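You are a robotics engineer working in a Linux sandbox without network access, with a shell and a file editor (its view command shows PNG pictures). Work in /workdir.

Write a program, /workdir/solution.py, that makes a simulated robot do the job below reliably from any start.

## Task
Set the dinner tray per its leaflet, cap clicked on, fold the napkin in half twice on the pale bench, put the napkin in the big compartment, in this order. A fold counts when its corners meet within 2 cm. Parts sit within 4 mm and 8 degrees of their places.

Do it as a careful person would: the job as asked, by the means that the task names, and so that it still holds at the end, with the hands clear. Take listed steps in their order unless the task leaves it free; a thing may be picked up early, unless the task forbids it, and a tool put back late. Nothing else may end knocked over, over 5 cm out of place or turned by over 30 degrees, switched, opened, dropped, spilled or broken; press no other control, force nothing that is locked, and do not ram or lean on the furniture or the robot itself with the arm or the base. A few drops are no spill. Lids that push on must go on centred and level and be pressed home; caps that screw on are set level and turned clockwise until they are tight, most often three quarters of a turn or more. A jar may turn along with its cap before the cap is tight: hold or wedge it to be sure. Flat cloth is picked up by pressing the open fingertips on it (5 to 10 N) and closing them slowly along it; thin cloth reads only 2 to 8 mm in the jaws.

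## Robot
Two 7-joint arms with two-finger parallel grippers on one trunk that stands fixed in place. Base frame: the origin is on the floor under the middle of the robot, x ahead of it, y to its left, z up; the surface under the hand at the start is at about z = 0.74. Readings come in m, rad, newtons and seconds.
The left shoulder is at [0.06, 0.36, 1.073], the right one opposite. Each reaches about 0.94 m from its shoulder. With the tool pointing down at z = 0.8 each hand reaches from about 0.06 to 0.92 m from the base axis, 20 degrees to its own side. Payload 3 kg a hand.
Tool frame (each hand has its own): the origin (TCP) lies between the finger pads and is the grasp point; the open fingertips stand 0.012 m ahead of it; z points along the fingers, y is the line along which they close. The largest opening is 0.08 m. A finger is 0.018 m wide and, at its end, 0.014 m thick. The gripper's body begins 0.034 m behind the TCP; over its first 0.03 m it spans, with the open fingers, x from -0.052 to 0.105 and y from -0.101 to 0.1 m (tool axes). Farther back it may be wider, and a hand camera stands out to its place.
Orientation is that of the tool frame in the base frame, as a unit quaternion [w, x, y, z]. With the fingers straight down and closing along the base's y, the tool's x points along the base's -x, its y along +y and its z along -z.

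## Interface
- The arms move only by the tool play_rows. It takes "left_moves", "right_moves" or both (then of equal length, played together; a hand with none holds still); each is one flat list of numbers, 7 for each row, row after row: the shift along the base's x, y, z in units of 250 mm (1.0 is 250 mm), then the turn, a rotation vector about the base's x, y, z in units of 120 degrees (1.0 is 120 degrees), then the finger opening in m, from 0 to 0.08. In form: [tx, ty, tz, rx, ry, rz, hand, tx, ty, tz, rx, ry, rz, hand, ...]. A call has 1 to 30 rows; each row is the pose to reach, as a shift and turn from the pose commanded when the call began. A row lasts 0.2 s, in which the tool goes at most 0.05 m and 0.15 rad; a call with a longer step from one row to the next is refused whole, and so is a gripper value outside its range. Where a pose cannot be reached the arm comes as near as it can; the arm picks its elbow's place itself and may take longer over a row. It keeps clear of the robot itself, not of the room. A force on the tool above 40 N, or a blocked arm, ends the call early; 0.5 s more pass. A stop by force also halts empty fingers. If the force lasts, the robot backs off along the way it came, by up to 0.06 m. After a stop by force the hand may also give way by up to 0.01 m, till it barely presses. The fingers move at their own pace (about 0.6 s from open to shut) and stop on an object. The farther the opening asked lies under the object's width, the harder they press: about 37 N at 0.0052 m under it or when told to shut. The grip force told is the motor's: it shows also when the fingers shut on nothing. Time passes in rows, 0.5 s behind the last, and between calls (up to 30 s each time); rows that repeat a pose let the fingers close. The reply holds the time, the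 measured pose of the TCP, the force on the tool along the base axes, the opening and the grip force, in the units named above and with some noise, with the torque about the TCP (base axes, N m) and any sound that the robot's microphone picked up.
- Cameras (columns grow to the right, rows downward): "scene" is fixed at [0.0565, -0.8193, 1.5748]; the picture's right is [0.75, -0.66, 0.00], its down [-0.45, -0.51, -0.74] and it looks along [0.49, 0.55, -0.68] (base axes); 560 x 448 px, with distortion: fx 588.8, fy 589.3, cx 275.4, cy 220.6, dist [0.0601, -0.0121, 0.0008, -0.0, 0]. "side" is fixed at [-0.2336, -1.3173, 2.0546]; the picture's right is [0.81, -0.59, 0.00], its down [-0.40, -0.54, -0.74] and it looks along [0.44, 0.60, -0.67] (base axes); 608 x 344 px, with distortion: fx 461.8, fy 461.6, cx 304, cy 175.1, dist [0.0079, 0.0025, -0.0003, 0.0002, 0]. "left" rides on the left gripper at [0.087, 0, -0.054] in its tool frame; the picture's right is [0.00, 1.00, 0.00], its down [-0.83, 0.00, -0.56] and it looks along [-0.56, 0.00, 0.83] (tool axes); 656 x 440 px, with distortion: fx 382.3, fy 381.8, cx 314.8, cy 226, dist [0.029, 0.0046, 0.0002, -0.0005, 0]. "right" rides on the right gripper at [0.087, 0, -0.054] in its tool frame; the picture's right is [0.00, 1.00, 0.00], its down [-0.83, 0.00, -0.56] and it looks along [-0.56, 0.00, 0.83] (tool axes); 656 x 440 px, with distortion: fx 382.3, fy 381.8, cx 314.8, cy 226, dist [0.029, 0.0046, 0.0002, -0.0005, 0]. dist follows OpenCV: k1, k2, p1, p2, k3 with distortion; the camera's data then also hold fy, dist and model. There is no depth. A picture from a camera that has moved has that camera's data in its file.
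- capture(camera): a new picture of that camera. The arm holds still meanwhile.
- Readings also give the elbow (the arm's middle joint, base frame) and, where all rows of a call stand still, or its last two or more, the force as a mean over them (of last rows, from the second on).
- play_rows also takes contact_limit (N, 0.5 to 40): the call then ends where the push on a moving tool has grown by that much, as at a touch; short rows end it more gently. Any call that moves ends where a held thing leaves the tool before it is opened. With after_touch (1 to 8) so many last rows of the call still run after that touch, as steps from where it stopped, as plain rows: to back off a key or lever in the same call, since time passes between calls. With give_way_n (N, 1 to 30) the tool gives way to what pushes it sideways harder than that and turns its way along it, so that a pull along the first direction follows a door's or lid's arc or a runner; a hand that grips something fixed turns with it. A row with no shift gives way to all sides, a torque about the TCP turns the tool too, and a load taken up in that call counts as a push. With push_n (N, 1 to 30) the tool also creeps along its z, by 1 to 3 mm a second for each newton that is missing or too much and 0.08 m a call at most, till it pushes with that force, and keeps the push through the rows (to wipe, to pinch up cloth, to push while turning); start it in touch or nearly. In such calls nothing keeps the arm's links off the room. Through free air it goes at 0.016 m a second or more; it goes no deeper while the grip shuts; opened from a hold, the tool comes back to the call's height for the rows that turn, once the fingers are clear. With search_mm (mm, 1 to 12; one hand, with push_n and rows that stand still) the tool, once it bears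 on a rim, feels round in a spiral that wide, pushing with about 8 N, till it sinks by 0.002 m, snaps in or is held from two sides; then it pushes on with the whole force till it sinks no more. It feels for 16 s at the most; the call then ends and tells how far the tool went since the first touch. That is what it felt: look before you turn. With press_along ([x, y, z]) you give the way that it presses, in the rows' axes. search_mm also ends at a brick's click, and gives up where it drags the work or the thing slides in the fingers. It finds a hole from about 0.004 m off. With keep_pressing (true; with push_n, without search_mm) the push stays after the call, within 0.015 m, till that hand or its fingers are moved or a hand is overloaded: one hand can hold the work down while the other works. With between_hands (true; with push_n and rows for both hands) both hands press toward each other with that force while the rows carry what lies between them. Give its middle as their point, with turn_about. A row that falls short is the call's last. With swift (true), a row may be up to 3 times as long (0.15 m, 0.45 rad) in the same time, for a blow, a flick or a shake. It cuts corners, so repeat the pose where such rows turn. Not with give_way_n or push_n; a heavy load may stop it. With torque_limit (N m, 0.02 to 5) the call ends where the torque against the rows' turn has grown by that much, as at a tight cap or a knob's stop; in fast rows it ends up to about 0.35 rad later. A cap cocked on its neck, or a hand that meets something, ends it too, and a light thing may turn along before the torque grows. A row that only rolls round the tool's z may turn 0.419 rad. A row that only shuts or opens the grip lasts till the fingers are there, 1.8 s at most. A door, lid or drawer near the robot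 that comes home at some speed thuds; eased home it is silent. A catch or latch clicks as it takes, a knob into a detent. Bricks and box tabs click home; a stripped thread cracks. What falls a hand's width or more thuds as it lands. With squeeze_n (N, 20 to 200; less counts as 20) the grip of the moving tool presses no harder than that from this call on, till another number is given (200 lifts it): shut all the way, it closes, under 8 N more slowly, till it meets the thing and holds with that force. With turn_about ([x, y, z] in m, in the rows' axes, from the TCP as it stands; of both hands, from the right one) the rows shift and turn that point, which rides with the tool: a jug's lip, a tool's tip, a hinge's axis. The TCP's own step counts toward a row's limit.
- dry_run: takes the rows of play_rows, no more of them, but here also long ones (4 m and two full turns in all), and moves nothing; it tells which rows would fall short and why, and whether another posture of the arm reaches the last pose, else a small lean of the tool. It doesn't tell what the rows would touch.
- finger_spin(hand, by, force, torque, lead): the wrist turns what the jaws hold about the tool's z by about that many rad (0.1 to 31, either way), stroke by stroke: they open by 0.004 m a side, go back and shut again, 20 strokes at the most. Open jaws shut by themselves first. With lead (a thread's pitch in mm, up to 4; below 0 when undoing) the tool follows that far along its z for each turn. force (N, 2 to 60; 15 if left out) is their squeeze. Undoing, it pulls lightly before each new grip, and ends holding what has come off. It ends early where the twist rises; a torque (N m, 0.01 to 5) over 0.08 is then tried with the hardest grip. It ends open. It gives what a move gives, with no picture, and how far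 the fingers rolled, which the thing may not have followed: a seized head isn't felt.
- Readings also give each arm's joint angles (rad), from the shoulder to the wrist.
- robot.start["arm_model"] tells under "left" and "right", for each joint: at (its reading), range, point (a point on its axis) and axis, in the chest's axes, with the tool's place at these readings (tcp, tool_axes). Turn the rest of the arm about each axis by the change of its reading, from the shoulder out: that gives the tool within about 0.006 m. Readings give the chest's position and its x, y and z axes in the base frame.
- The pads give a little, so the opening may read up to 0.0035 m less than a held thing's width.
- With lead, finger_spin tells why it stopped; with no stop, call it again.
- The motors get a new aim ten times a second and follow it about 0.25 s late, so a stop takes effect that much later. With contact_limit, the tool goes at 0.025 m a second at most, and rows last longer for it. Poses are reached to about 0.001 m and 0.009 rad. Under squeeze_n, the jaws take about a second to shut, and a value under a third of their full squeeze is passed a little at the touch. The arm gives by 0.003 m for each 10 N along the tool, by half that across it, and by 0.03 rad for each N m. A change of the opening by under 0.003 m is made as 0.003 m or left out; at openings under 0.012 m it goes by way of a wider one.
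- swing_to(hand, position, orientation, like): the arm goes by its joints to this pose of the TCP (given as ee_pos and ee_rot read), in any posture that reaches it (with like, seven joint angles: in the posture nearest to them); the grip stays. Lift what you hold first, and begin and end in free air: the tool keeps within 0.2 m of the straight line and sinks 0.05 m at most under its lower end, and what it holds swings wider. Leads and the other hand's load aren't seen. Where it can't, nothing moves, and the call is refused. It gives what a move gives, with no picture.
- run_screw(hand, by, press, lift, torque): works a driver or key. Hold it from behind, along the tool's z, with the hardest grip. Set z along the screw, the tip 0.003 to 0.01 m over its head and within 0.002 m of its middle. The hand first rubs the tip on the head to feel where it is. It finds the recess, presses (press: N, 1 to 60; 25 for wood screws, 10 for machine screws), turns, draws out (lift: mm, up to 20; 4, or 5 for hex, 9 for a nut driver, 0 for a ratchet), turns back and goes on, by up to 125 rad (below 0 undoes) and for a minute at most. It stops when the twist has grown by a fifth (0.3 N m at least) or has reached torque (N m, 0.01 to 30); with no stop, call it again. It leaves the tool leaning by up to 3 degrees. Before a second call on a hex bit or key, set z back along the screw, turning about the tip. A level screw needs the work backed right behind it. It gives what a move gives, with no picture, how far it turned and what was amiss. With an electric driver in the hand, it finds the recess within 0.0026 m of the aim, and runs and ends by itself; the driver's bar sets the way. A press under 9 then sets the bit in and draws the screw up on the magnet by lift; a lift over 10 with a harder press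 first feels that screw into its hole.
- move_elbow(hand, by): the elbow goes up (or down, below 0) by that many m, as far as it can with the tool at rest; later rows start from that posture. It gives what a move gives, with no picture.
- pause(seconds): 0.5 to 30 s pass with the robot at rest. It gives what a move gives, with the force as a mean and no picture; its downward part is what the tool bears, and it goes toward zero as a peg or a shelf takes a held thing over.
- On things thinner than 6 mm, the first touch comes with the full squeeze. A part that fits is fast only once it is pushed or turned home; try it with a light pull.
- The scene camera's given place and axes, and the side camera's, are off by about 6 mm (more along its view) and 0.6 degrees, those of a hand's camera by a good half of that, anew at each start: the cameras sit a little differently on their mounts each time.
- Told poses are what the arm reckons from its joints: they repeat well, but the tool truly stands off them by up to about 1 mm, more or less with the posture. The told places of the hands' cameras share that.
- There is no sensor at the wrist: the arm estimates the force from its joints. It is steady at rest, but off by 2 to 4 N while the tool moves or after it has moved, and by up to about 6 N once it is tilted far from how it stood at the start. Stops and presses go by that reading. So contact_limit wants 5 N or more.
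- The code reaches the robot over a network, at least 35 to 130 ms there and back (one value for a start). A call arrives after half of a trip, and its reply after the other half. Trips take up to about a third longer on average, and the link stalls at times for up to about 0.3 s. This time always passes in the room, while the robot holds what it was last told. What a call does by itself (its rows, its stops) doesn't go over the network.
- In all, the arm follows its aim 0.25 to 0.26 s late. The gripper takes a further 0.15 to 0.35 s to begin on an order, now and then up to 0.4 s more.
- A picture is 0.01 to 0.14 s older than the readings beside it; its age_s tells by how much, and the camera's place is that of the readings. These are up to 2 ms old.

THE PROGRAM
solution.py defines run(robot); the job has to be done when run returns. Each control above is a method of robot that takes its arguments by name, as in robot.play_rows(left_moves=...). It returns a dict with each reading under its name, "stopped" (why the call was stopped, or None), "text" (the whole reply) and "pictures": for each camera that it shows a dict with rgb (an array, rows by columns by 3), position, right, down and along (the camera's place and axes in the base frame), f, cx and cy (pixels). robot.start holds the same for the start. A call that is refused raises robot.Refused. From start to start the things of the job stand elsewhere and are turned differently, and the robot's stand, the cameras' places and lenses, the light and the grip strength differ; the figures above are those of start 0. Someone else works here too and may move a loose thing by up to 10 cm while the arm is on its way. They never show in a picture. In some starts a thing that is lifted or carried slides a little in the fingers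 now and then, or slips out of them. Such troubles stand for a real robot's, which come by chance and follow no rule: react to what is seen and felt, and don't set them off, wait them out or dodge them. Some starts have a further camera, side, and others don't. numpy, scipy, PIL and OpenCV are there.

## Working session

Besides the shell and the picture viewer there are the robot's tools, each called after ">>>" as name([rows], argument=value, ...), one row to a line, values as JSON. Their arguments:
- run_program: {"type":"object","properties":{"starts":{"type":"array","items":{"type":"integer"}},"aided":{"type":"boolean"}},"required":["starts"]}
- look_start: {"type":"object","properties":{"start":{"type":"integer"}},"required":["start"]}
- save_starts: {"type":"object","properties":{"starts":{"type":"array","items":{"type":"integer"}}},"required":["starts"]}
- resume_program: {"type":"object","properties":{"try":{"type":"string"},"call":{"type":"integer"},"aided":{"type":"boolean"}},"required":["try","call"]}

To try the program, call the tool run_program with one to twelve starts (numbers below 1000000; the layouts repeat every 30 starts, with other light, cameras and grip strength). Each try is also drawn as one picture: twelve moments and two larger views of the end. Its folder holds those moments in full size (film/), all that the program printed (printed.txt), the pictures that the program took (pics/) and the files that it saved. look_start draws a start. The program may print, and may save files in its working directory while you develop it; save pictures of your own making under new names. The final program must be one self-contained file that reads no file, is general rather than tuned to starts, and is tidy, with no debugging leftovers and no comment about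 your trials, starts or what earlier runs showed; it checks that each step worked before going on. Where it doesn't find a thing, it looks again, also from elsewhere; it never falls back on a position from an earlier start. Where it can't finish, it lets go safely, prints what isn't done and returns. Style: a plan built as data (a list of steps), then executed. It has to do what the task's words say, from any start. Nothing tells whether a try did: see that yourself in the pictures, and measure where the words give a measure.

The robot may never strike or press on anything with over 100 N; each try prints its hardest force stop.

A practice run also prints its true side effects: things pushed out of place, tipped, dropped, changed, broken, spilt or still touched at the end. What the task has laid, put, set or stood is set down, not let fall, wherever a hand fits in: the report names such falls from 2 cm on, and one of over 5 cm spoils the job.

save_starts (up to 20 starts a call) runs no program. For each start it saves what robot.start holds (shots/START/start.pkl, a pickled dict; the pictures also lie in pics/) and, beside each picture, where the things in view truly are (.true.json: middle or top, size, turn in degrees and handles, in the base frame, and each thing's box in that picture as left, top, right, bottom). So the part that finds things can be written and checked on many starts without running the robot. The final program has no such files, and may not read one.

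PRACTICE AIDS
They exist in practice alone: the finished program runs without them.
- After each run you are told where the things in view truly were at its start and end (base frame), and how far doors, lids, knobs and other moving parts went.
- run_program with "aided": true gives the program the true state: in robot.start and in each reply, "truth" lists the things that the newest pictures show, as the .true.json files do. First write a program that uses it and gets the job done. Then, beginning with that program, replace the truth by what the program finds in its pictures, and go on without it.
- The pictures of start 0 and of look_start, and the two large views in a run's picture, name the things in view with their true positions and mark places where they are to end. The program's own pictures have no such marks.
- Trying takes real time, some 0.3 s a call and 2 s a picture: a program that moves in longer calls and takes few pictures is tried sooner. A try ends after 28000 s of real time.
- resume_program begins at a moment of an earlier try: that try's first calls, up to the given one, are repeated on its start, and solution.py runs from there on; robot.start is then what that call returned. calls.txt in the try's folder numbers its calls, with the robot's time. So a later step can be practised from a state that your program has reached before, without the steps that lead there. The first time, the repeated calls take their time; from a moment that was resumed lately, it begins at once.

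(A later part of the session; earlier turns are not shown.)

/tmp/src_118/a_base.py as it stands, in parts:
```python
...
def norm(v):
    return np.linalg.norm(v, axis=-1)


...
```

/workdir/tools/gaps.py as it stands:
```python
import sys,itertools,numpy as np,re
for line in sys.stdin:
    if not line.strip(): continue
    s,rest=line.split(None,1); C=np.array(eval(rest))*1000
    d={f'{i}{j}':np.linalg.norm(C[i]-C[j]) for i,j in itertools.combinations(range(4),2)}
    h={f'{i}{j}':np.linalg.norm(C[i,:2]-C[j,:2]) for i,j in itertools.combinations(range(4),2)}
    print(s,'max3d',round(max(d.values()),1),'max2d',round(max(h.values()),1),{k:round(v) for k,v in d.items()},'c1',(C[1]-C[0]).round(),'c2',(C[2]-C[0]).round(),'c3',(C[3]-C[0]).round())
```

```bash
cd /workdir; cp solution.py dev/clean_120.py; rm -rf /tmp/src_120; cp -r src /tmp/src_120; python3 tools/gaps.py <<'E'
312 [[0.503, -0.452, 0.746], [0.508, -0.459, 0.746], [0.506, -0.451, 0.754], [0.502, -0.448, 0.754]]
313 [[0.508, -0.441, 0.746], [0.516, -0.444, 0.746], [0.511, -0.444, 0.756], [0.508, -0.439, 0.756]]
314 [[0.51, -0.443, 0.748], [0.515, -0.444, 0.747], [0.508, -0.458, 0.756], [0.504, -0.455, 0.747]]
315 [[0.509, -0.442, 0.746], [0.515, -0.446, 0.746], [0.505, -0.456, 0.751], [0.498, -0.452, 0.752]]
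316 [[0.497, -0.452, 0.749], [0.502, -0.455, 0.748], [0.498, -0.459, 0.757], [0.492, -0.456, 0.758]]
317 [[0.508, -0.437, 0.75], [0.517, -0.442, 0.748], [0.503, -0.455, 0.754], [0.499, -0.449, 0.754]]
318 [[0.492, -0.458, 0.746], [0.498, -0.46, 0.746], [0.496, -0.453, 0.757], [0.491, -0.452, 0.755]]
319 [[0.491, -0.454, 0.747], [0.498, -0.45, 0.748], [0.497, -0.463, 0.756], [0.493, -0.455, 0.755]]
320 [[0.547, -0.39, 0.747], [0.556, -0.39, 0.747], [0.546, -0.399, 0.755], [0.544, -0.395, 0.754]]
321 [[0.506, -0.442, 0.751], [0.513, -0.443, 0.748], [0.509, -0.455, 0.754], [0.507, -0.448, 0.755]]
322 [[0.512, -0.435, 0.748], [0.519, -0.438, 0.747], [0.51, -0.45, 0.754], [0.508, -0.444, 0.753]]
323 [[0.506, -0.433, 0.747], [0.509, -0.438, 0.746], [0.507, -0.444, 0.756], [0.496, -0.443, 0.751]]
E
cat src/i_fold.py
```

```text
312 max3d 14.9 max2d 12.5 {'01': 9, '02': 9, '03': 9, '12': 11, '13': 15, '23': 5} c1 [ 5. -7.  0.] c2 [3. 1. 8.] c3 [-1.  4.  8.]
313 max3d 13.7 max2d 9.4 {'01': 9, '02': 11, '03': 10, '12': 11, '13': 14, '23': 6} c1 [ 8. -3.  0.] c2 [ 3. -3. 10.] c3 [ 0.  2. 10.]
314 max3d 18.1 max2d 15.7 {'01': 5, '02': 17, '03': 13, '12': 18, '13': 16, '23': 10} c1 [ 5. -1. -1.] c2 [ -2. -15.   8.] c3 [ -6. -12.  -1.]
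315 max3d 19.0 max2d 18.0 {'01': 7, '02': 15, '03': 16, '12': 15, '13': 19, '23': 8} c1 [ 6. -4.  0.] c2 [ -4. -14.   5.] c3 [-11. -10.   6.]
316 max3d 14.2 max2d 10.0 {'01': 6, '02': 11, '03': 11, '12': 11, '13': 14, '23': 7} c1 [ 5. -3. -1.] c2 [ 1. -7.  8.] c3 [-5. -4.  9.]
317 max3d 20.2 max2d 19.3 {'01': 10, '02': 19, '03': 16, '12': 20, '13': 20, '23': 7} c1 [ 9. -5. -2.] c2 [ -5. -18.   4.] c3 [ -9. -12.   4.]
318 max3d 13.9 max2d 10.6 {'01': 6, '02': 13, '03': 11, '12': 13, '13': 14, '23': 5} c1 [ 6. -2.  0.] c2 [ 4.  5. 11.] c3 [-1.  6.  9.]
319 max3d 15.3 max2d 13.0 {'01': 8, '02': 14, '03': 8, '12': 15, '13': 10, '23': 9} c1 [7. 4. 1.] c2 [ 6. -9.  9.] c3 [ 2. -1.  8.]
320 max3d 15.7 max2d 13.5 {'01': 9, '02': 12, '03': 9, '12': 16, '13': 15, '23': 5} c1 [9. 0. 0.] c2 [-1. -9.  8.] c3 [-3. -5.  7.]
321 max3d 14.0 max2d 13.3 {'01': 8, '02': 14, '03': 7, '12': 14, '13': 10, '23': 7} c1 [ 7. -1. -3.] c2 [  3. -13.   3.] c3 [ 1. -6.  4.]
322 max3d 16.6 max2d 15.1 {'01': 8, '02': 16, '03': 11, '12': 17, '13': 14, '23': 6} c1 [ 7. -3. -1.] c2 [ -2. -15.   6.] c3 [-4. -9.  5.]
323 max3d 14.8 max2d 14.1 {'01': 6, '02': 14, '03': 15, '12': 12, '13': 15, '23': 12} c1 [ 3. -5. -1.] c2 [  1. -11.   9.] c3 [-10. -10.   4.]
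# ---------------------------------------------------------------- handling the napkin

SPREAD, SMOOTH, FOLDED_ONCE, FOLDED_TWICE = "spread", "smooth", "folded once", "folded twice"
PRESSED, STOWED = "pressed", "stowed"
INSET = 0.02                # how far from both its edges a corner is pinched
HOLD_SPAN = 0.256           # between the hands that hold two such corners
END_BITE = 0.044            # how much of the strip's end the fingers scoop up
SIDE_BITE = 0.047           # how much of the folded napkin's side they do
SLANT = 0.018               # how much higher the strip's stiffer, creased side is lifted, so that it follows straight
IRON_TILT = 4
FLAT = 0.309                # what the open napkin measures at least, each way, when it lies flat


def abreast(middle, span, yaws, angle=90.0, pitches=(0, 0), opening=None):
    """Waypoints for both hands' fingertips, the left one at this bearing from the right one; the yaws hold for 90."""
    half = at(heading(angle), 0) * span / 2
    return {hand: tips_at(np.add(middle, sign * half), down(angle - 90 + yaw, pitch), opening)
            for hand, sign, yaw, pitch in zip(HANDS, (1, -1), yaws, pitches)}


def line_of_hands(arms):
    """The middle between both hands' fingertips, their span, and the left one's bearing from the right one."""
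    left, right = (arms.tips(hand)[:2] for hand in HANDS)
    return (left + right) / 2, norm(left - right), bearing(left - right) % 360


def leaflet_foot(job, *ys):
    return min(job.leaflet[0] - (y - job.leaflet[1]) * math.tan(math.radians(job.leaflet[2])) for y in ys)


def free_bench(job):
    """The least and the greatest y between the two trays."""
    return placed(rectangle(*TRAY_SIZE), job.tray)[:, 1].max(), placed(rectangle(*PREP_SIZE), job.prep)[:, 1].min()


def step_aside(arms, worker):
    """Takes the other hand out of the way of the one that is to work."""
    park(arms, "left" if worker == "right" else "right")


def has_cloth(arms, hand):
    return 0.0012 < arms.opening(hand) < 0.013


def keep_hold(arms, *hands):
    if not all(has_cloth(arms, hand) for hand in hands):
        raise Failed("the napkin has slipped")


def jaws_at(grips, opening, gap, z, tilt=0.0):
    """Waypoints for the hands of grips, {hand: (spot, rotation, outward)}, as they shut from an opening to a gap.

    Given an outward way, the inner finger stays and the outer one, tilted down on the bench, scoops up the edge."""
    return {hand: tips_at(at(spot - np.multiply(outward, opening - max(gap, 0.003)) / 2, z),
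                          Rotation.from_rotvec(at(left_of(outward), 0) * tilt, degrees=True) * rotation, gap)
            for hand, (spot, rotation, outward) in grips.items()}


def pinch(arms, grips, opening, push=12, step=0.004, tilts=(0, 0)):
    """Presses the open fingers on the cloth and shuts them."""
    def poses(gap, z=BENCH + 0.0062):
        return jaws_at(grips, opening, gap, z, np.interp(gap, (0.012, opening), tilts[::-1]))

    for _ in range(2):
        arms.go(poses(opening, BENCH + 0.05), poses(opening, BENCH + 0.025), speed=0.06, squeeze_n=200)
        arms.go(poses(opening), speed=0.06)
        rows = [poses(gap) for gap in np.r_[[opening] * 6, np.arange(opening - step, 0.0119, -step), 0.006, 0, 0, 0]]
        arms.follow({hand: [row[hand] for row in rows] for hand in grips}, push_n=push, press_along=[0, 0, -1])
        arms.follow({hand: [(None, None, 0.0), (arms.pos(hand) + 0.008 * UP,)] for hand in grips}, speed=0.06)
        grips = {hand: grip for hand, grip in grips.items() if not has_cloth(arms, hand)}
        if not grips:
            return
    raise Failed("the fingers did not get hold of the napkin")


def release(arms, grips, opening, z):
    """Undoes a scoop with the fingertips at this height, so that the edge unrolls outward."""
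    gaps = np.r_[0, np.arange(0.014, opening, 0.008), opening]
    arms.go(*[jaws_at(grips, opening, gap, z) for gap in gaps], jaws_at(grips, opening, opening, z + 0.05), speed=0.06)


def iron(arms, grips, depths, first=0.0):
    """Holds the cloth down with one finger while the other, tilted up a little, brushes it outward as the jaws open."""
    def poses(gap, lift=0.0):
        return {hand: jaws_at(grips, WIDE, gap, BENCH + depth + lift + (gap / 2 + 0.014) * math.tan(math.radians(IRON_TILT)),
                              -IRON_TILT)[hand] for hand, depth in zip(grips, depths)}

    arms.go(*[poses(first, 0.045)] * 3, speed=0.1)
    arms.go(*[poses(gap) for gap in np.r_[first, first, np.arange(first + 0.014, WIDE, 0.008), WIDE, WIDE]],
            poses(WIDE, 0.045), speed=0.06)


def dab(arms, spots, yaw):
    """Presses the shut left fingertips on spot after spot."""
    arms.travel(left=tips_at(at(spots[0], BENCH + 0.06), down(yaw), 0.0))
    arms.go(*[{"left": tips_at(at(spot, BENCH + z), down(yaw))} for spot in spots for z in (0.035, 0.0025, 0.0025, 0.035)],
            speed=0.09)


def stroke(arms, hand, start, end, yaw=0, pitch=0, opening=0.0):
    """Presses the fingertips on the cloth and draws it along."""
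    rotation, z = down(yaw, pitch), BENCH - 0.0005 + 0.005 * math.sin(math.radians(pitch))
    arms.travel(**{hand: tips_at(at(start, BENCH + 0.015), rotation, opening)})
    arms.move(hand, *[tips_at(at(spot, z), rotation) for spot in (start, start, end, end)], speed=0.04)
    arms.rise(hand, 0.06)


def take_corner(job, hand, corner, inward, yaw):
    """Pinches across a corner, turned from the yaw given as little as keeps the hand off trays and leaflet."""
    spot = corner + INSET * math.sqrt(2) * heading(inward)
    turn = min((0, -10, 10, -20, 20, -30, 30), key=lambda turn: job.lowest(spot, yaw + turn, hand_underside(0.04), 0.004))
    job.arms.travel(**{hand: tips_at(at(spot, BENCH + 0.09), down(yaw + turn), 0.04)})
    pinch(job.arms, {hand: (spot, down(yaw + turn), np.zeros(2))}, 0.04)


def take_edge(job):
    """Draws out the corner that sticks out of the heap, till the next one shows, and takes both."""
    step_aside(job.arms, "left")
    arms, heap = job.arms, see_napkin(job, "left", 0.32)
    corner = heap.outermost(DIAGONALS[NEAR_RIGHT])
    goal = np.array([corner[0] + 0.025, heap.points[:, 1].max() - 0.285])
    stroke(arms, "left", corner + (0.018, 0.014), goal + (-0.012, 0.025))
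    corner = goal + (-0.03, 0.011)
    step_aside(arms, "right")
    view = job.look("right", tips_at(at(corner + INSET, BENCH + 0.09), down(25), WIDE))
    corner = Cloth(view, lambda points: norm(points - corner) < 0.11).outermost(DIAGONALS[NEAR_RIGHT])
    take_corner(job, "right", corner, 49, 25)
    arms.go({"right": (at(arms.pos("right"), BENCH + 0.047),)}, {"right": tips_at(at(goal, BENCH + 0.03), down(0))},
            speed=0.12)
    keep_hold(arms, "right")
    above = looking_at(heap.corners[NEAR_LEFT], 0.30, -45, 25)
    corner = Cloth(job.look("left", above), on_bench(job)).outermost(DIAGONALS[NEAR_LEFT])
    inward = bearing(goal - INSET - corner) + 45
    stroke(arms, "left", *placed(((0.043, -0.02), (0.075, -0.02)), (*corner, inward + 45)))    # uncurls the corner
    corner = Cloth(job.look("left", above), on_bench(job)).outermost(DIAGONALS[NEAR_LEFT])
    inward = bearing(goal - INSET - corner) + 45
    take_corner(job, "left", corner - 0.002 * heading(inward), inward, inward)


def spare_depth(job):
    """How much farther from the bench's edge than needs be the leaflet lets the napkin lie."""
    return np.clip(leaflet_foot(job, *free_bench(job)) - job.edge - 0.40, 0, 0.015)


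def spread(job, _):
    """Lifts the napkin by two corners and lays it out toward the robot, between the trays."""
    arms = job.arms
    take_edge(job)
    middle, span, angle = line_of_hands(arms)
    x, y = job.edge + spare_depth(job), free_bench(job)[0] + 0.193
    reach = SHOULDER["left"][0] + math.sqrt(0.77 ** 2 - (SHOULDER["left"][1] - y - HOLD_SPAN / 2) ** 2)
    far = min(reach, leaflet_foot(job, y - 0.16, y + 0.16) - 0.008) - x

    def held(ahead, z, yaw=20, opening=None):
        return abreast((x + ahead, y, z), HOLD_SPAN, (-45, yaw), opening=opening)

    arms.go({hand: (at(arms.pos(hand), BENCH + 0.065),) for hand in HANDS},
            abreast(at(middle, 0.91), HOLD_SPAN, (-45, 10), angle),
            abreast(at(middle - (0.04, 0.06), 1.07), HOLD_SPAN, (-45, 20), (angle + 90) / 2),
            abreast((x + 0.2, y + 0.16, 1.07), HOLD_SPAN, (-45, 20)), held(0.2, 1.07), held(far, 1.065), speed=0.15)
    keep_hold(arms, *HANDS)
    job.napkin = np.array([x + 0.17, y])
    arms.go(held(far - 0.03, 1.025), held(0.225, 0.90), held(0.14, 0.825, -15), held(0.09, 0.80, -15),
            held(0.083, 0.765, -15), held(0.06, 0.747, -15), speed=0.1)
    arms.go(*[held(0.06 - gap / 5, 0.747, -15, gap) for gap in (0.014, 0.022, 0.03, 0.04, 0.04)],
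            held(0.054, 0.775, -15), held(0.074, 0.81, -15), held(0.115, 0.88, -15), speed=0.1)


def overlook(job, height, z=CLOTH):
    """Has the right camera look at the napkin, with the left hand out of the way."""
    step_aside(job.arms, "right")
    job.cloth = see_napkin(job, "right", height, z)
    return job.cloth


def check_spread(job, result):
    cloth = overlook(job, 0.42)
    if cloth.area > 0.7 * NAPKIN ** 2:
        job.done.add(result)


def make_room(job, far, spare):
    """Draws the napkin by its far end till, lying flat, it has this much to spare at the bench's edge."""
    shift = min(job.edge + NAPKIN + spare, leaflet_foot(job, far[1] - 0.16, far[1] + 0.16) - 0.006) - far[0]
    if shift > 0.006:
        step_aside(job.arms, "right")
        stroke(job.arms, "right", far - (0.025, 0), far + (shift - 0.025, 0), 0, 15, WIDE)
        job.napkin = far + (shift - NAPKIN / 2, 0)
        overlook(job, 0.42)


def hang_over(job):
    """Lets the near hem hang over the bench's edge, where what is tucked under it falls open, and draws it back."""
    near, far = job.cloth.middle_line()
    shift = near[0] - job.edge + 0.04
    step_aside(job.arms, "left")
    stroke(job.arms, "left", near + (0.06, 0), near + (0.06 - shift, 0), opening=WIDE)
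    make_room(job, far - (shift, 0), 0.028)


def lengths(cloth):
    """How long the open napkin is along its right side, its middle and its left side, and how wide near and far."""
    near, right, far, left = cloth.sides
    return np.array([right, norm(np.subtract(*cloth.middle_line())), left]), np.array([near, far])


def smooth(job, _):
    """Strokes the near corners outward with the shut left fingertips, which pulls out the pleats."""
    if job.tried[SMOOTH] % 2 == 0 and lengths(job.cloth)[0].min() < FLAT:
        hang_over(job)
    else:
        make_room(job, job.cloth.middle_line()[1], 0.024)
    cloth = job.cloth
    step_aside(job.arms, "left")
    for near, far, yaw, aside in ((NEAR_LEFT, FAR_LEFT, 0, 0.010), (NEAR_RIGHT, FAR_RIGHT, -90, -0.018)):
        start = cloth.corners[near] - 0.017 * placed(DIAGONALS[near], (0, 0, cloth.yaw))
        short = NAPKIN - 0.004 - norm(cloth.corners[far] - cloth.corners[near])
        pull = min(np.clip(short, 0.008, 0.035), start[0] - job.edge - 0.01)
        stroke(job.arms, "left", start, start + (-pull, aside), yaw)
    make_room(job, overlook(job, 0.42).middle_line()[1], 0.016)


def check_smooth(job, result):
    if min(np.concatenate(lengths(overlook(job, 0.42)))) > FLAT - 0.008 * max(job.tried[SMOOTH] - 2, 0):
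        job.done.add(result)


def fold_once(job, _):
    """Pinches up the middle line, lifts till both halves hang, and lays them down along it toward the dinner tray."""
    arms, (near, far), opening = job.arms, job.cloth.middle_line(), 0.045
    ahead = unit(far - near)
    near, far = near + 0.008 * ahead, far - 0.02 * ahead
    middle, span, angle = (near + far) / 2, norm(far - near), bearing(ahead) + 180
    arms.travel(left=tips_at(at(near + (0.07, 0.25), 0.92), down(0), opening),
                right=tips_at(at(far - (0.02, 0.08), 0.92), down(0), opening))
    arms.go(abreast(at(middle, 0.82), span, (-90, -90), angle))
    pinch(arms, {hand: (spot, down(angle - 180), np.zeros(2)) for hand, spot in zip(HANDS, (near, far))},
          opening, 14, 0.008)
    x, y, drop = job.edge + 0.172 + spare_depth(job), free_bench(job)[1] - 0.03, (NAPKIN - opening) / 2
    taut = min(span + 0.006, 0.292)
    back = np.clip(x + 0.239 - leaflet_foot(job, y - 0.04, y - 0.18), 0, 0.058)     # room for the second fold

    def held(along, z, back=0.0, gap=None):
        return abreast((x - back, y - along, z), taut, (-90, -90), 180, opening=gap)

    arms.go(abreast(at(middle, 0.80), span, (-90, -90), angle),
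            abreast(at(middle + (0, 0.04), 0.915), taut, (-90, -90), angle), held(0, BENCH + drop + 0.03), speed=0.1)
    keep_hold(arms, *HANDS)
    job.napkin = np.array([x - back, y - 0.11])
    arms.go(held(0.005, BENCH + drop + 0.005), held(drop + 0.015, 0.765), held(drop + 0.024, 0.753),
            held(drop + 0.03, 0.75, back), speed=0.08)
    arms.go(held(drop + 0.03, 0.75, back, 0.025), held(drop + 0.052, 0.755, back), held(drop + 0.052, 0.85, back / 2),
            speed=0.08)
    arms.go({"left": (arms.pos("left") + (0, 0.2, 0.02),)})


def check_fold_once(job, result):
    cloth = overlook(job, 0.38)
    if cloth.sides[FAR_RIGHT] < 0.175:
        job.done.add(result)


def left_sees(job, way, within):
    """The napkin's outermost point this way, as the left camera shows it from where it is."""
    return Cloth(job.look("left"), lambda points: on_bench(job)(points) & within(points)).outermost(way)


def fold_twice(job, _):
    """Scoops up the strip's far end with both hands and lays it back on the near end."""
    arms, corners, bite = job.arms, job.cloth.corners, END_BITE + 0.003 * min(job.tried[FOLDED_TWICE] - 1, 2)
    if job.cloth.sides[FAR_LEFT] < 0.23:
        raise Failed("the napkin no longer lies as a strip")
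    outward = unit(corners[[FAR_LEFT, FAR_RIGHT]].mean(0) - corners[[NEAR_LEFT, NEAR_RIGHT]].mean(0))
    across, angle, opening = left_of(outward), bearing(outward) + 90, bite + 0.012
    span, yaws, leans = 0.126, (-90, 90), (-14, -14)
    spare = (corners[FAR_LEFT] - corners[FAR_RIGHT]) @ across - span
    spots = [corners[corner] + share * spare * across + (opening / 2 - bite) * outward
             for corner, share in ((FAR_LEFT, -0.62), (FAR_RIGHT, 0.38))]
    middle = np.mean(spots, 0)
    arms.travel(**abreast(at(middle - (0.03, 0), 0.92), 0.3, yaws, angle, (0, -15), opening))
    arms.swivel("right", 0.3)
    arms.go(abreast(at(middle, 0.835), span + 0.01, yaws, angle, leans))
    error = left_sees(job, placed(DIAGONALS[FAR_LEFT], (0, 0, angle - 90)), lambda points: True) - corners[FAR_LEFT]
    grips = {"left": (spots[0], down(angle - 180), outward), "right": (spots[1], down(angle, -17), outward)}
    pinch(arms, grips, opening, 14, tilts=(1.5, 3.2))
    middle, span, angle = line_of_hands(arms)
    beside = corners[FAR_LEFT][1] - middle[1]

    def held(xy, z, gap=None, slant=0.0):
        return {hand: abreast(at(xy, z + sign * slant / 2), span, yaws, 90, leans, gap)[hand]
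                for hand, sign in zip(HANDS, (-1, 1))}

    top = np.array([min(middle[0] + 0.066, leaflet_foot(job, middle[1] - 0.1, middle[1] + 0.1) - 0.015), middle[1]])
    raised = abreast(at(middle - 0.008 * outward, 0.765), span, yaws, angle, (-7, -17))
    arms.go(raised, held(middle - (0.04, 0), 0.80), speed=0.08)
    if (left_sees(job, outward, lambda points: True) - middle) @ outward > 0.005:
        arms.go(raised, speed=0.08)
        release(arms, grips, opening, BENCH + 0.008)
        raise Failed("a layer of the napkin stayed on the bench")
    arms.go(held(middle - (0.01, 0), 0.83, slant=SLANT), held(top, 0.895, slant=SLANT), held(top - (0.025, 0), 0.842),
            held(top - (0.072, 0), 0.838), held(top - (0.107, 0), 0.82), speed=0.08)
    keep_hold(arms, *HANDS)
    free = left_sees(job, DIAGONALS[NEAR_LEFT], lambda points: points[..., 0] < top[0] - 0.13) - error
    if norm(free - top - (-0.195, beside)) > 0.045:
        raise Failed("the napkin's free end does not lie straight")
    end = np.array([free[0] - 0.014, top[1] - 0.002 + 0.85 * (free[1] - beside - top[1])])
    job.napkin = free + (0.08, -0.08)

    def over(ahead, z, gap=None):
        return held(end + (ahead, 0), z, gap)

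    arms.go(over(0.073, 0.795), over(0.058, 0.775), speed=0.06)
    for hand in ("right", "left"):          # one after the other: the taut hem springs toward the hand that opens last
        arms.go(*[{hand: over(0.058, 0.775, 0.05)[hand]}] * 3)
    arms.go(over(0.085, 0.80), speed=0.08)
    for ahead in (0.095, 0.03):
        iron(arms, {hand: (end + (ahead, sign * span / 2), down(yaw, lean), np.array([-1.0, 0.0]))
                    for hand, sign, yaw, lean in zip(HANDS, (1, -1), yaws, leans)}, (0.004, 0.006))
    arms.go(over(0.03, 0.83, 0.05), speed=0.1)


def check_fold_twice(job, result):
    cloth = overlook(job, 0.28)
    if max(cloth.sides) < 0.185:
        job.done.add(result)


def press_hem(job, _):
    """Presses down the end that was held, from the open corner on, which takes the crease out of it."""
    arms, corners = job.arms, job.cloth.corners
    along = unit(corners[NEAR_RIGHT] - corners[NEAR_LEFT])
    spots = [corners[NEAR_LEFT] + 0.014 * left_of(along) + step * along for step in np.arange(0.014, 0.14, 0.022)]
    step_aside(arms, "left")
    dab(arms, spots + spots[:1], bearing(along))


def check_pressed(job, result):
    check_fold_twice(job, result)


def stow(job, _):
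    """Scoops up the folded napkin near its closed corner and draws it slantwise over the rim into the compartment."""
    arms, corners = job.arms, job.cloth.corners
    along, opening = unit(corners[FAR_RIGHT] - corners[NEAR_RIGHT]), SIDE_BITE + 0.012
    outward, yaw = -left_of(along), bearing(along)
    spot = corners[FAR_RIGHT] - 0.053 * along + (opening / 2 - SIDE_BITE - 0.002) * outward
    arms.travel(right=tips_at(at(spot, 0.84), down(yaw), opening))
    pinch(arms, {"right": (spot, down(yaw), outward)}, opening, tilts=(1.0, 2.5))
    tips, job.napkin = arms.tips("right")[:2], placed(COMPARTMENT, job.tray)

    def held(local, z, turn, gap=None):
        return {"right": tips_at(at(placed(local, job.tray), z), down(job.tray[2] + turn), gap)}

    end = np.add(COMPARTMENT, (0.077, -0.082)) + seen_from(tips, (*corners[FAR_RIGHT], yaw))
    arms.go({"right": tips_at(at(tips, 0.785), down(yaw))}, speed=0.05)
    arms.go(held((0.05, 0.185), 0.785, -14), held((0.046, 0.045), 0.785, -27), held(end + (-0.038, 0.025), 0.785, -20),
            held(end, 0.775, 0), held(end, 0.765, 0), speed=0.08)
    keep_hold(arms, "right")
    arms.go(*[held(end - (0, gap / 2), 0.765, 0, gap) for gap in np.r_[np.arange(0.014, opening, 0.008), opening]],
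            held(end - (0, opening / 2), 0.815, 0), speed=0.06)


def check_stowed(job, result):
    cloth = overlook(job, 0.30, CLOTH + 0.007)
    if np.all(np.abs(seen_from(cloth.points, job.tray) - COMPARTMENT) < np.divide(COMPARTMENT_SIZE, 2) + 0.004):
        job.done.add(result)
```

```bash
cd /workdir; cat > /tmp/c120.txt <<'E'
312 [[0.503, -0.452, 0.746], [0.508, -0.459, 0.746], [0.506, -0.451, 0.754], [0.502, -0.448, 0.754]]
313 [[0.508, -0.441, 0.746], [0.516, -0.444, 0.746], [0.511, -0.444, 0.756], [0.508, -0.439, 0.756]]
314 [[0.51, -0.443, 0.748], [0.515, -0.444, 0.747], [0.508, -0.458, 0.756], [0.504, -0.455, 0.747]]
315 [[0.509, -0.442, 0.746], [0.515, -0.446, 0.746], [0.505, -0.456, 0.751], [0.498, -0.452, 0.752]]
316 [[0.497, -0.452, 0.749], [0.502, -0.455, 0.748], [0.498, -0.459, 0.757], [0.492, -0.456, 0.758]]
317 [[0.508, -0.437, 0.75], [0.517, -0.442, 0.748], [0.503, -0.455, 0.754], [0.499, -0.449, 0.754]]
318 [[0.492, -0.458, 0.746], [0.498, -0.46, 0.746], [0.496, -0.453, 0.757], [0.491, -0.452, 0.755]]
319 [[0.491, -0.454, 0.747], [0.498, -0.45, 0.748], [0.497, -0.463, 0.756], [0.493, -0.455, 0.755]]
320 [[0.547, -0.39, 0.747], [0.556, -0.39, 0.747], [0.546, -0.399, 0.755], [0.544, -0.395, 0.754]]
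321 [[0.506, -0.442, 0.751], [0.513, -0.443, 0.748], [0.509, -0.455, 0.754], [0.507, -0.448, 0.755]]
322 [[0.512, -0.435, 0.748], [0.519, -0.438, 0.747], [0.51, -0.45, 0.754], [0.508, -0.444, 0.753]]
323 [[0.506, -0.433, 0.747], [0.509, -0.438, 0.746], [0.507, -0.444, 0.756], [0.496, -0.443, 0.751]]
E
python3 - <<'E'
import numpy as np, itertools
C=[np.array(eval(l.split(None,1)[1]))*1000 for l in open('/tmp/c120.txt')]
for dx in (0,2,3,4,5,6):
  for dy in (0,2,3,4,5,6):
    g=[]
    for c in C:
        c=c.copy(); c[2:]+=(dx,dy,0)
        g.append(max(np.linalg.norm(a-b) for a,b in itertools.combinations(c,2)))
    print(dx,dy,round(np.mean(g),1),round(max(g),1),np.round(g))
E
ls runs/120_start317 runs/120_start317/pics | tail -50; cat runs/120_start321/calls.txt | grep -n -i "stop" | head; cat runs/120_start321/printed.txt
```

```text
0 0 15.9 20.2 [15. 14. 18. 19. 14. 20. 14. 15. 16. 14. 17. 15.]
0 2 15.4 19.6 [16. 15. 17. 18. 14. 20. 15. 14. 15. 12. 15. 14.]
0 3 15.3 19.4 [17. 15. 16. 18. 14. 19. 16. 13. 14. 12. 15. 14.]
0 4 15.2 19.2 [18. 16. 15. 18. 14. 19. 17. 12. 14. 11. 14. 14.]
0 5 15.1 19.1 [19. 16. 15. 18. 15. 19. 17. 12. 14. 10. 13. 14.]
0 6 15.2 19.7 [20. 17. 14. 18. 15. 19. 18. 11. 14.  9. 13. 14.]
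2 0 15.1 18.7 [14. 13. 17. 17. 13. 19. 13. 15. 14. 14. 16. 15.]
2 2 14.5 17.8 [16. 14. 16. 17. 13. 18. 14. 14. 13. 12. 14. 13.]
2 3 14.3 17.5 [17. 14. 15. 16. 13. 18. 15. 13. 13. 12. 13. 12.]
2 4 14.2 17.5 [17. 15. 14. 16. 13. 17. 16. 13. 12. 11. 13. 12.]
2 5 14.2 18.3 [18. 15. 14. 16. 13. 17. 17. 13. 12. 10. 12. 12.]
2 6 14.2 19.2 [19. 16. 13. 16. 14. 17. 17. 12. 12.  9. 12. 12.]
3 0 15.0 18.5 [14. 12. 17. 16. 12. 19. 14. 16. 14. 15. 16. 15.]
3 2 14.3 16.9 [16. 13. 16. 16. 12. 17. 15. 15. 13. 13. 14. 13.]
3 3 14.1 16.6 [16. 14. 15. 16. 12. 17. 15. 14. 12. 12. 13. 13.]
3 4 13.9 17.3 [17. 14. 14. 15. 13. 16. 16. 14. 12. 11. 13. 12.]
3 5 13.9 18.1 [18. 15. 13. 15. 13. 16. 16. 13. 11. 10. 12. 12.]
3 6 13.9 19.0 [19. 16. 13. 15. 13. 16. 17. 13. 11. 10. 11. 12.]
4 0 15.0 18.5 [14. 13. 17. 16. 12. 18. 14. 16. 13. 15. 16. 15.]
4 2 14.2 16.5 [15. 13. 15. 15. 12. 17. 15. 15. 12. 13. 14. 14.]
4 3 14.0 16.2 [16. 13. 15. 15. 12. 16. 16. 15. 12. 13. 14. 13.]
4 4 13.8 17.1 [17. 14. 14. 14. 12. 16. 16. 14. 11. 12. 13. 12.]
4 5 13.7 18.0 [18. 15. 13. 14. 12. 15. 17. 14. 11. 11. 12. 12.]
4 6 13.7 18.9 [19. 15. 12. 14. 13. 15. 17. 14. 11. 10. 11. 12.]
5 0 15.2 18.4 [14. 13. 17. 15. 12. 18. 15. 17. 13. 16. 16. 15.]
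5 2 14.3 16.5 [15. 13. 16. 14. 11. 16. 16. 16. 12. 14. 15. 14.]
5 3 14.0 16.3 [16. 13. 15. 14. 11. 16. 16. 15. 11. 13. 14. 13.]
5 4 13.8 17.0 [17. 14. 14. 14. 12. 15. 17. 15. 11. 12. 13. 13.]
5 5 13.7 17.9 [18. 14. 13. 13. 12. 14. 17. 15. 10. 12. 12. 12.]
5 6 13.6 18.8 [19. 15. 12. 13. 12. 14. 18. 15. 10. 11. 11. 12.]
6 0 15.5 18.5 [14. 14. 17. 15. 13. 18. 16. 17. 13. 16. 17. 16.]
6 2 14.6 16.6 [15. 13. 16. 13. 12. 17. 16. 17. 12. 15. 15. 15.]
6 3 14.2 16.9 [16. 13. 15. 13. 11. 16. 17. 16. 11. 14. 14. 14.]
6 4 13.9 17.4 [17. 14. 14. 13. 11. 15. 17. 16. 11. 13. 13. 13.]
6 5 13.7 17.9 [18. 14. 13. 13. 11. 14. 18. 16. 10. 12. 12. 13.]
6 6 13.6 18.8 [19. 15. 13. 13. 12. 13. 18. 15. 10. 12. 12. 12.]
183_right.json
183_right.png
186_left.json
186_left.png
193_right.json
193_right.png
202_left.json
202_left.png
207_left.json
207_left.png
220_right.json
220_right.png
231_right.json
231_right.png
233_right.json
233_right.png
246_right.json
246_right.png
249_right.json
249_right.png
254_right.json
254_right.png
265_right.json
265_right.png
270_right.json
270_right.png
272_right.json
272_right.png
277_right.json
277_right.png
288_right.json
288_right.png
293_right.json
293_right.png
295_right.json
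295_right.png
311_right.json
311_right.png
316_left.json
316_left.png
322_left.json
322_left.png
324_left.json
324_left.png
339_right.json
339_right.png
347_right.json
347_right.png
357_right.json
357_right.png
The job is done.
```

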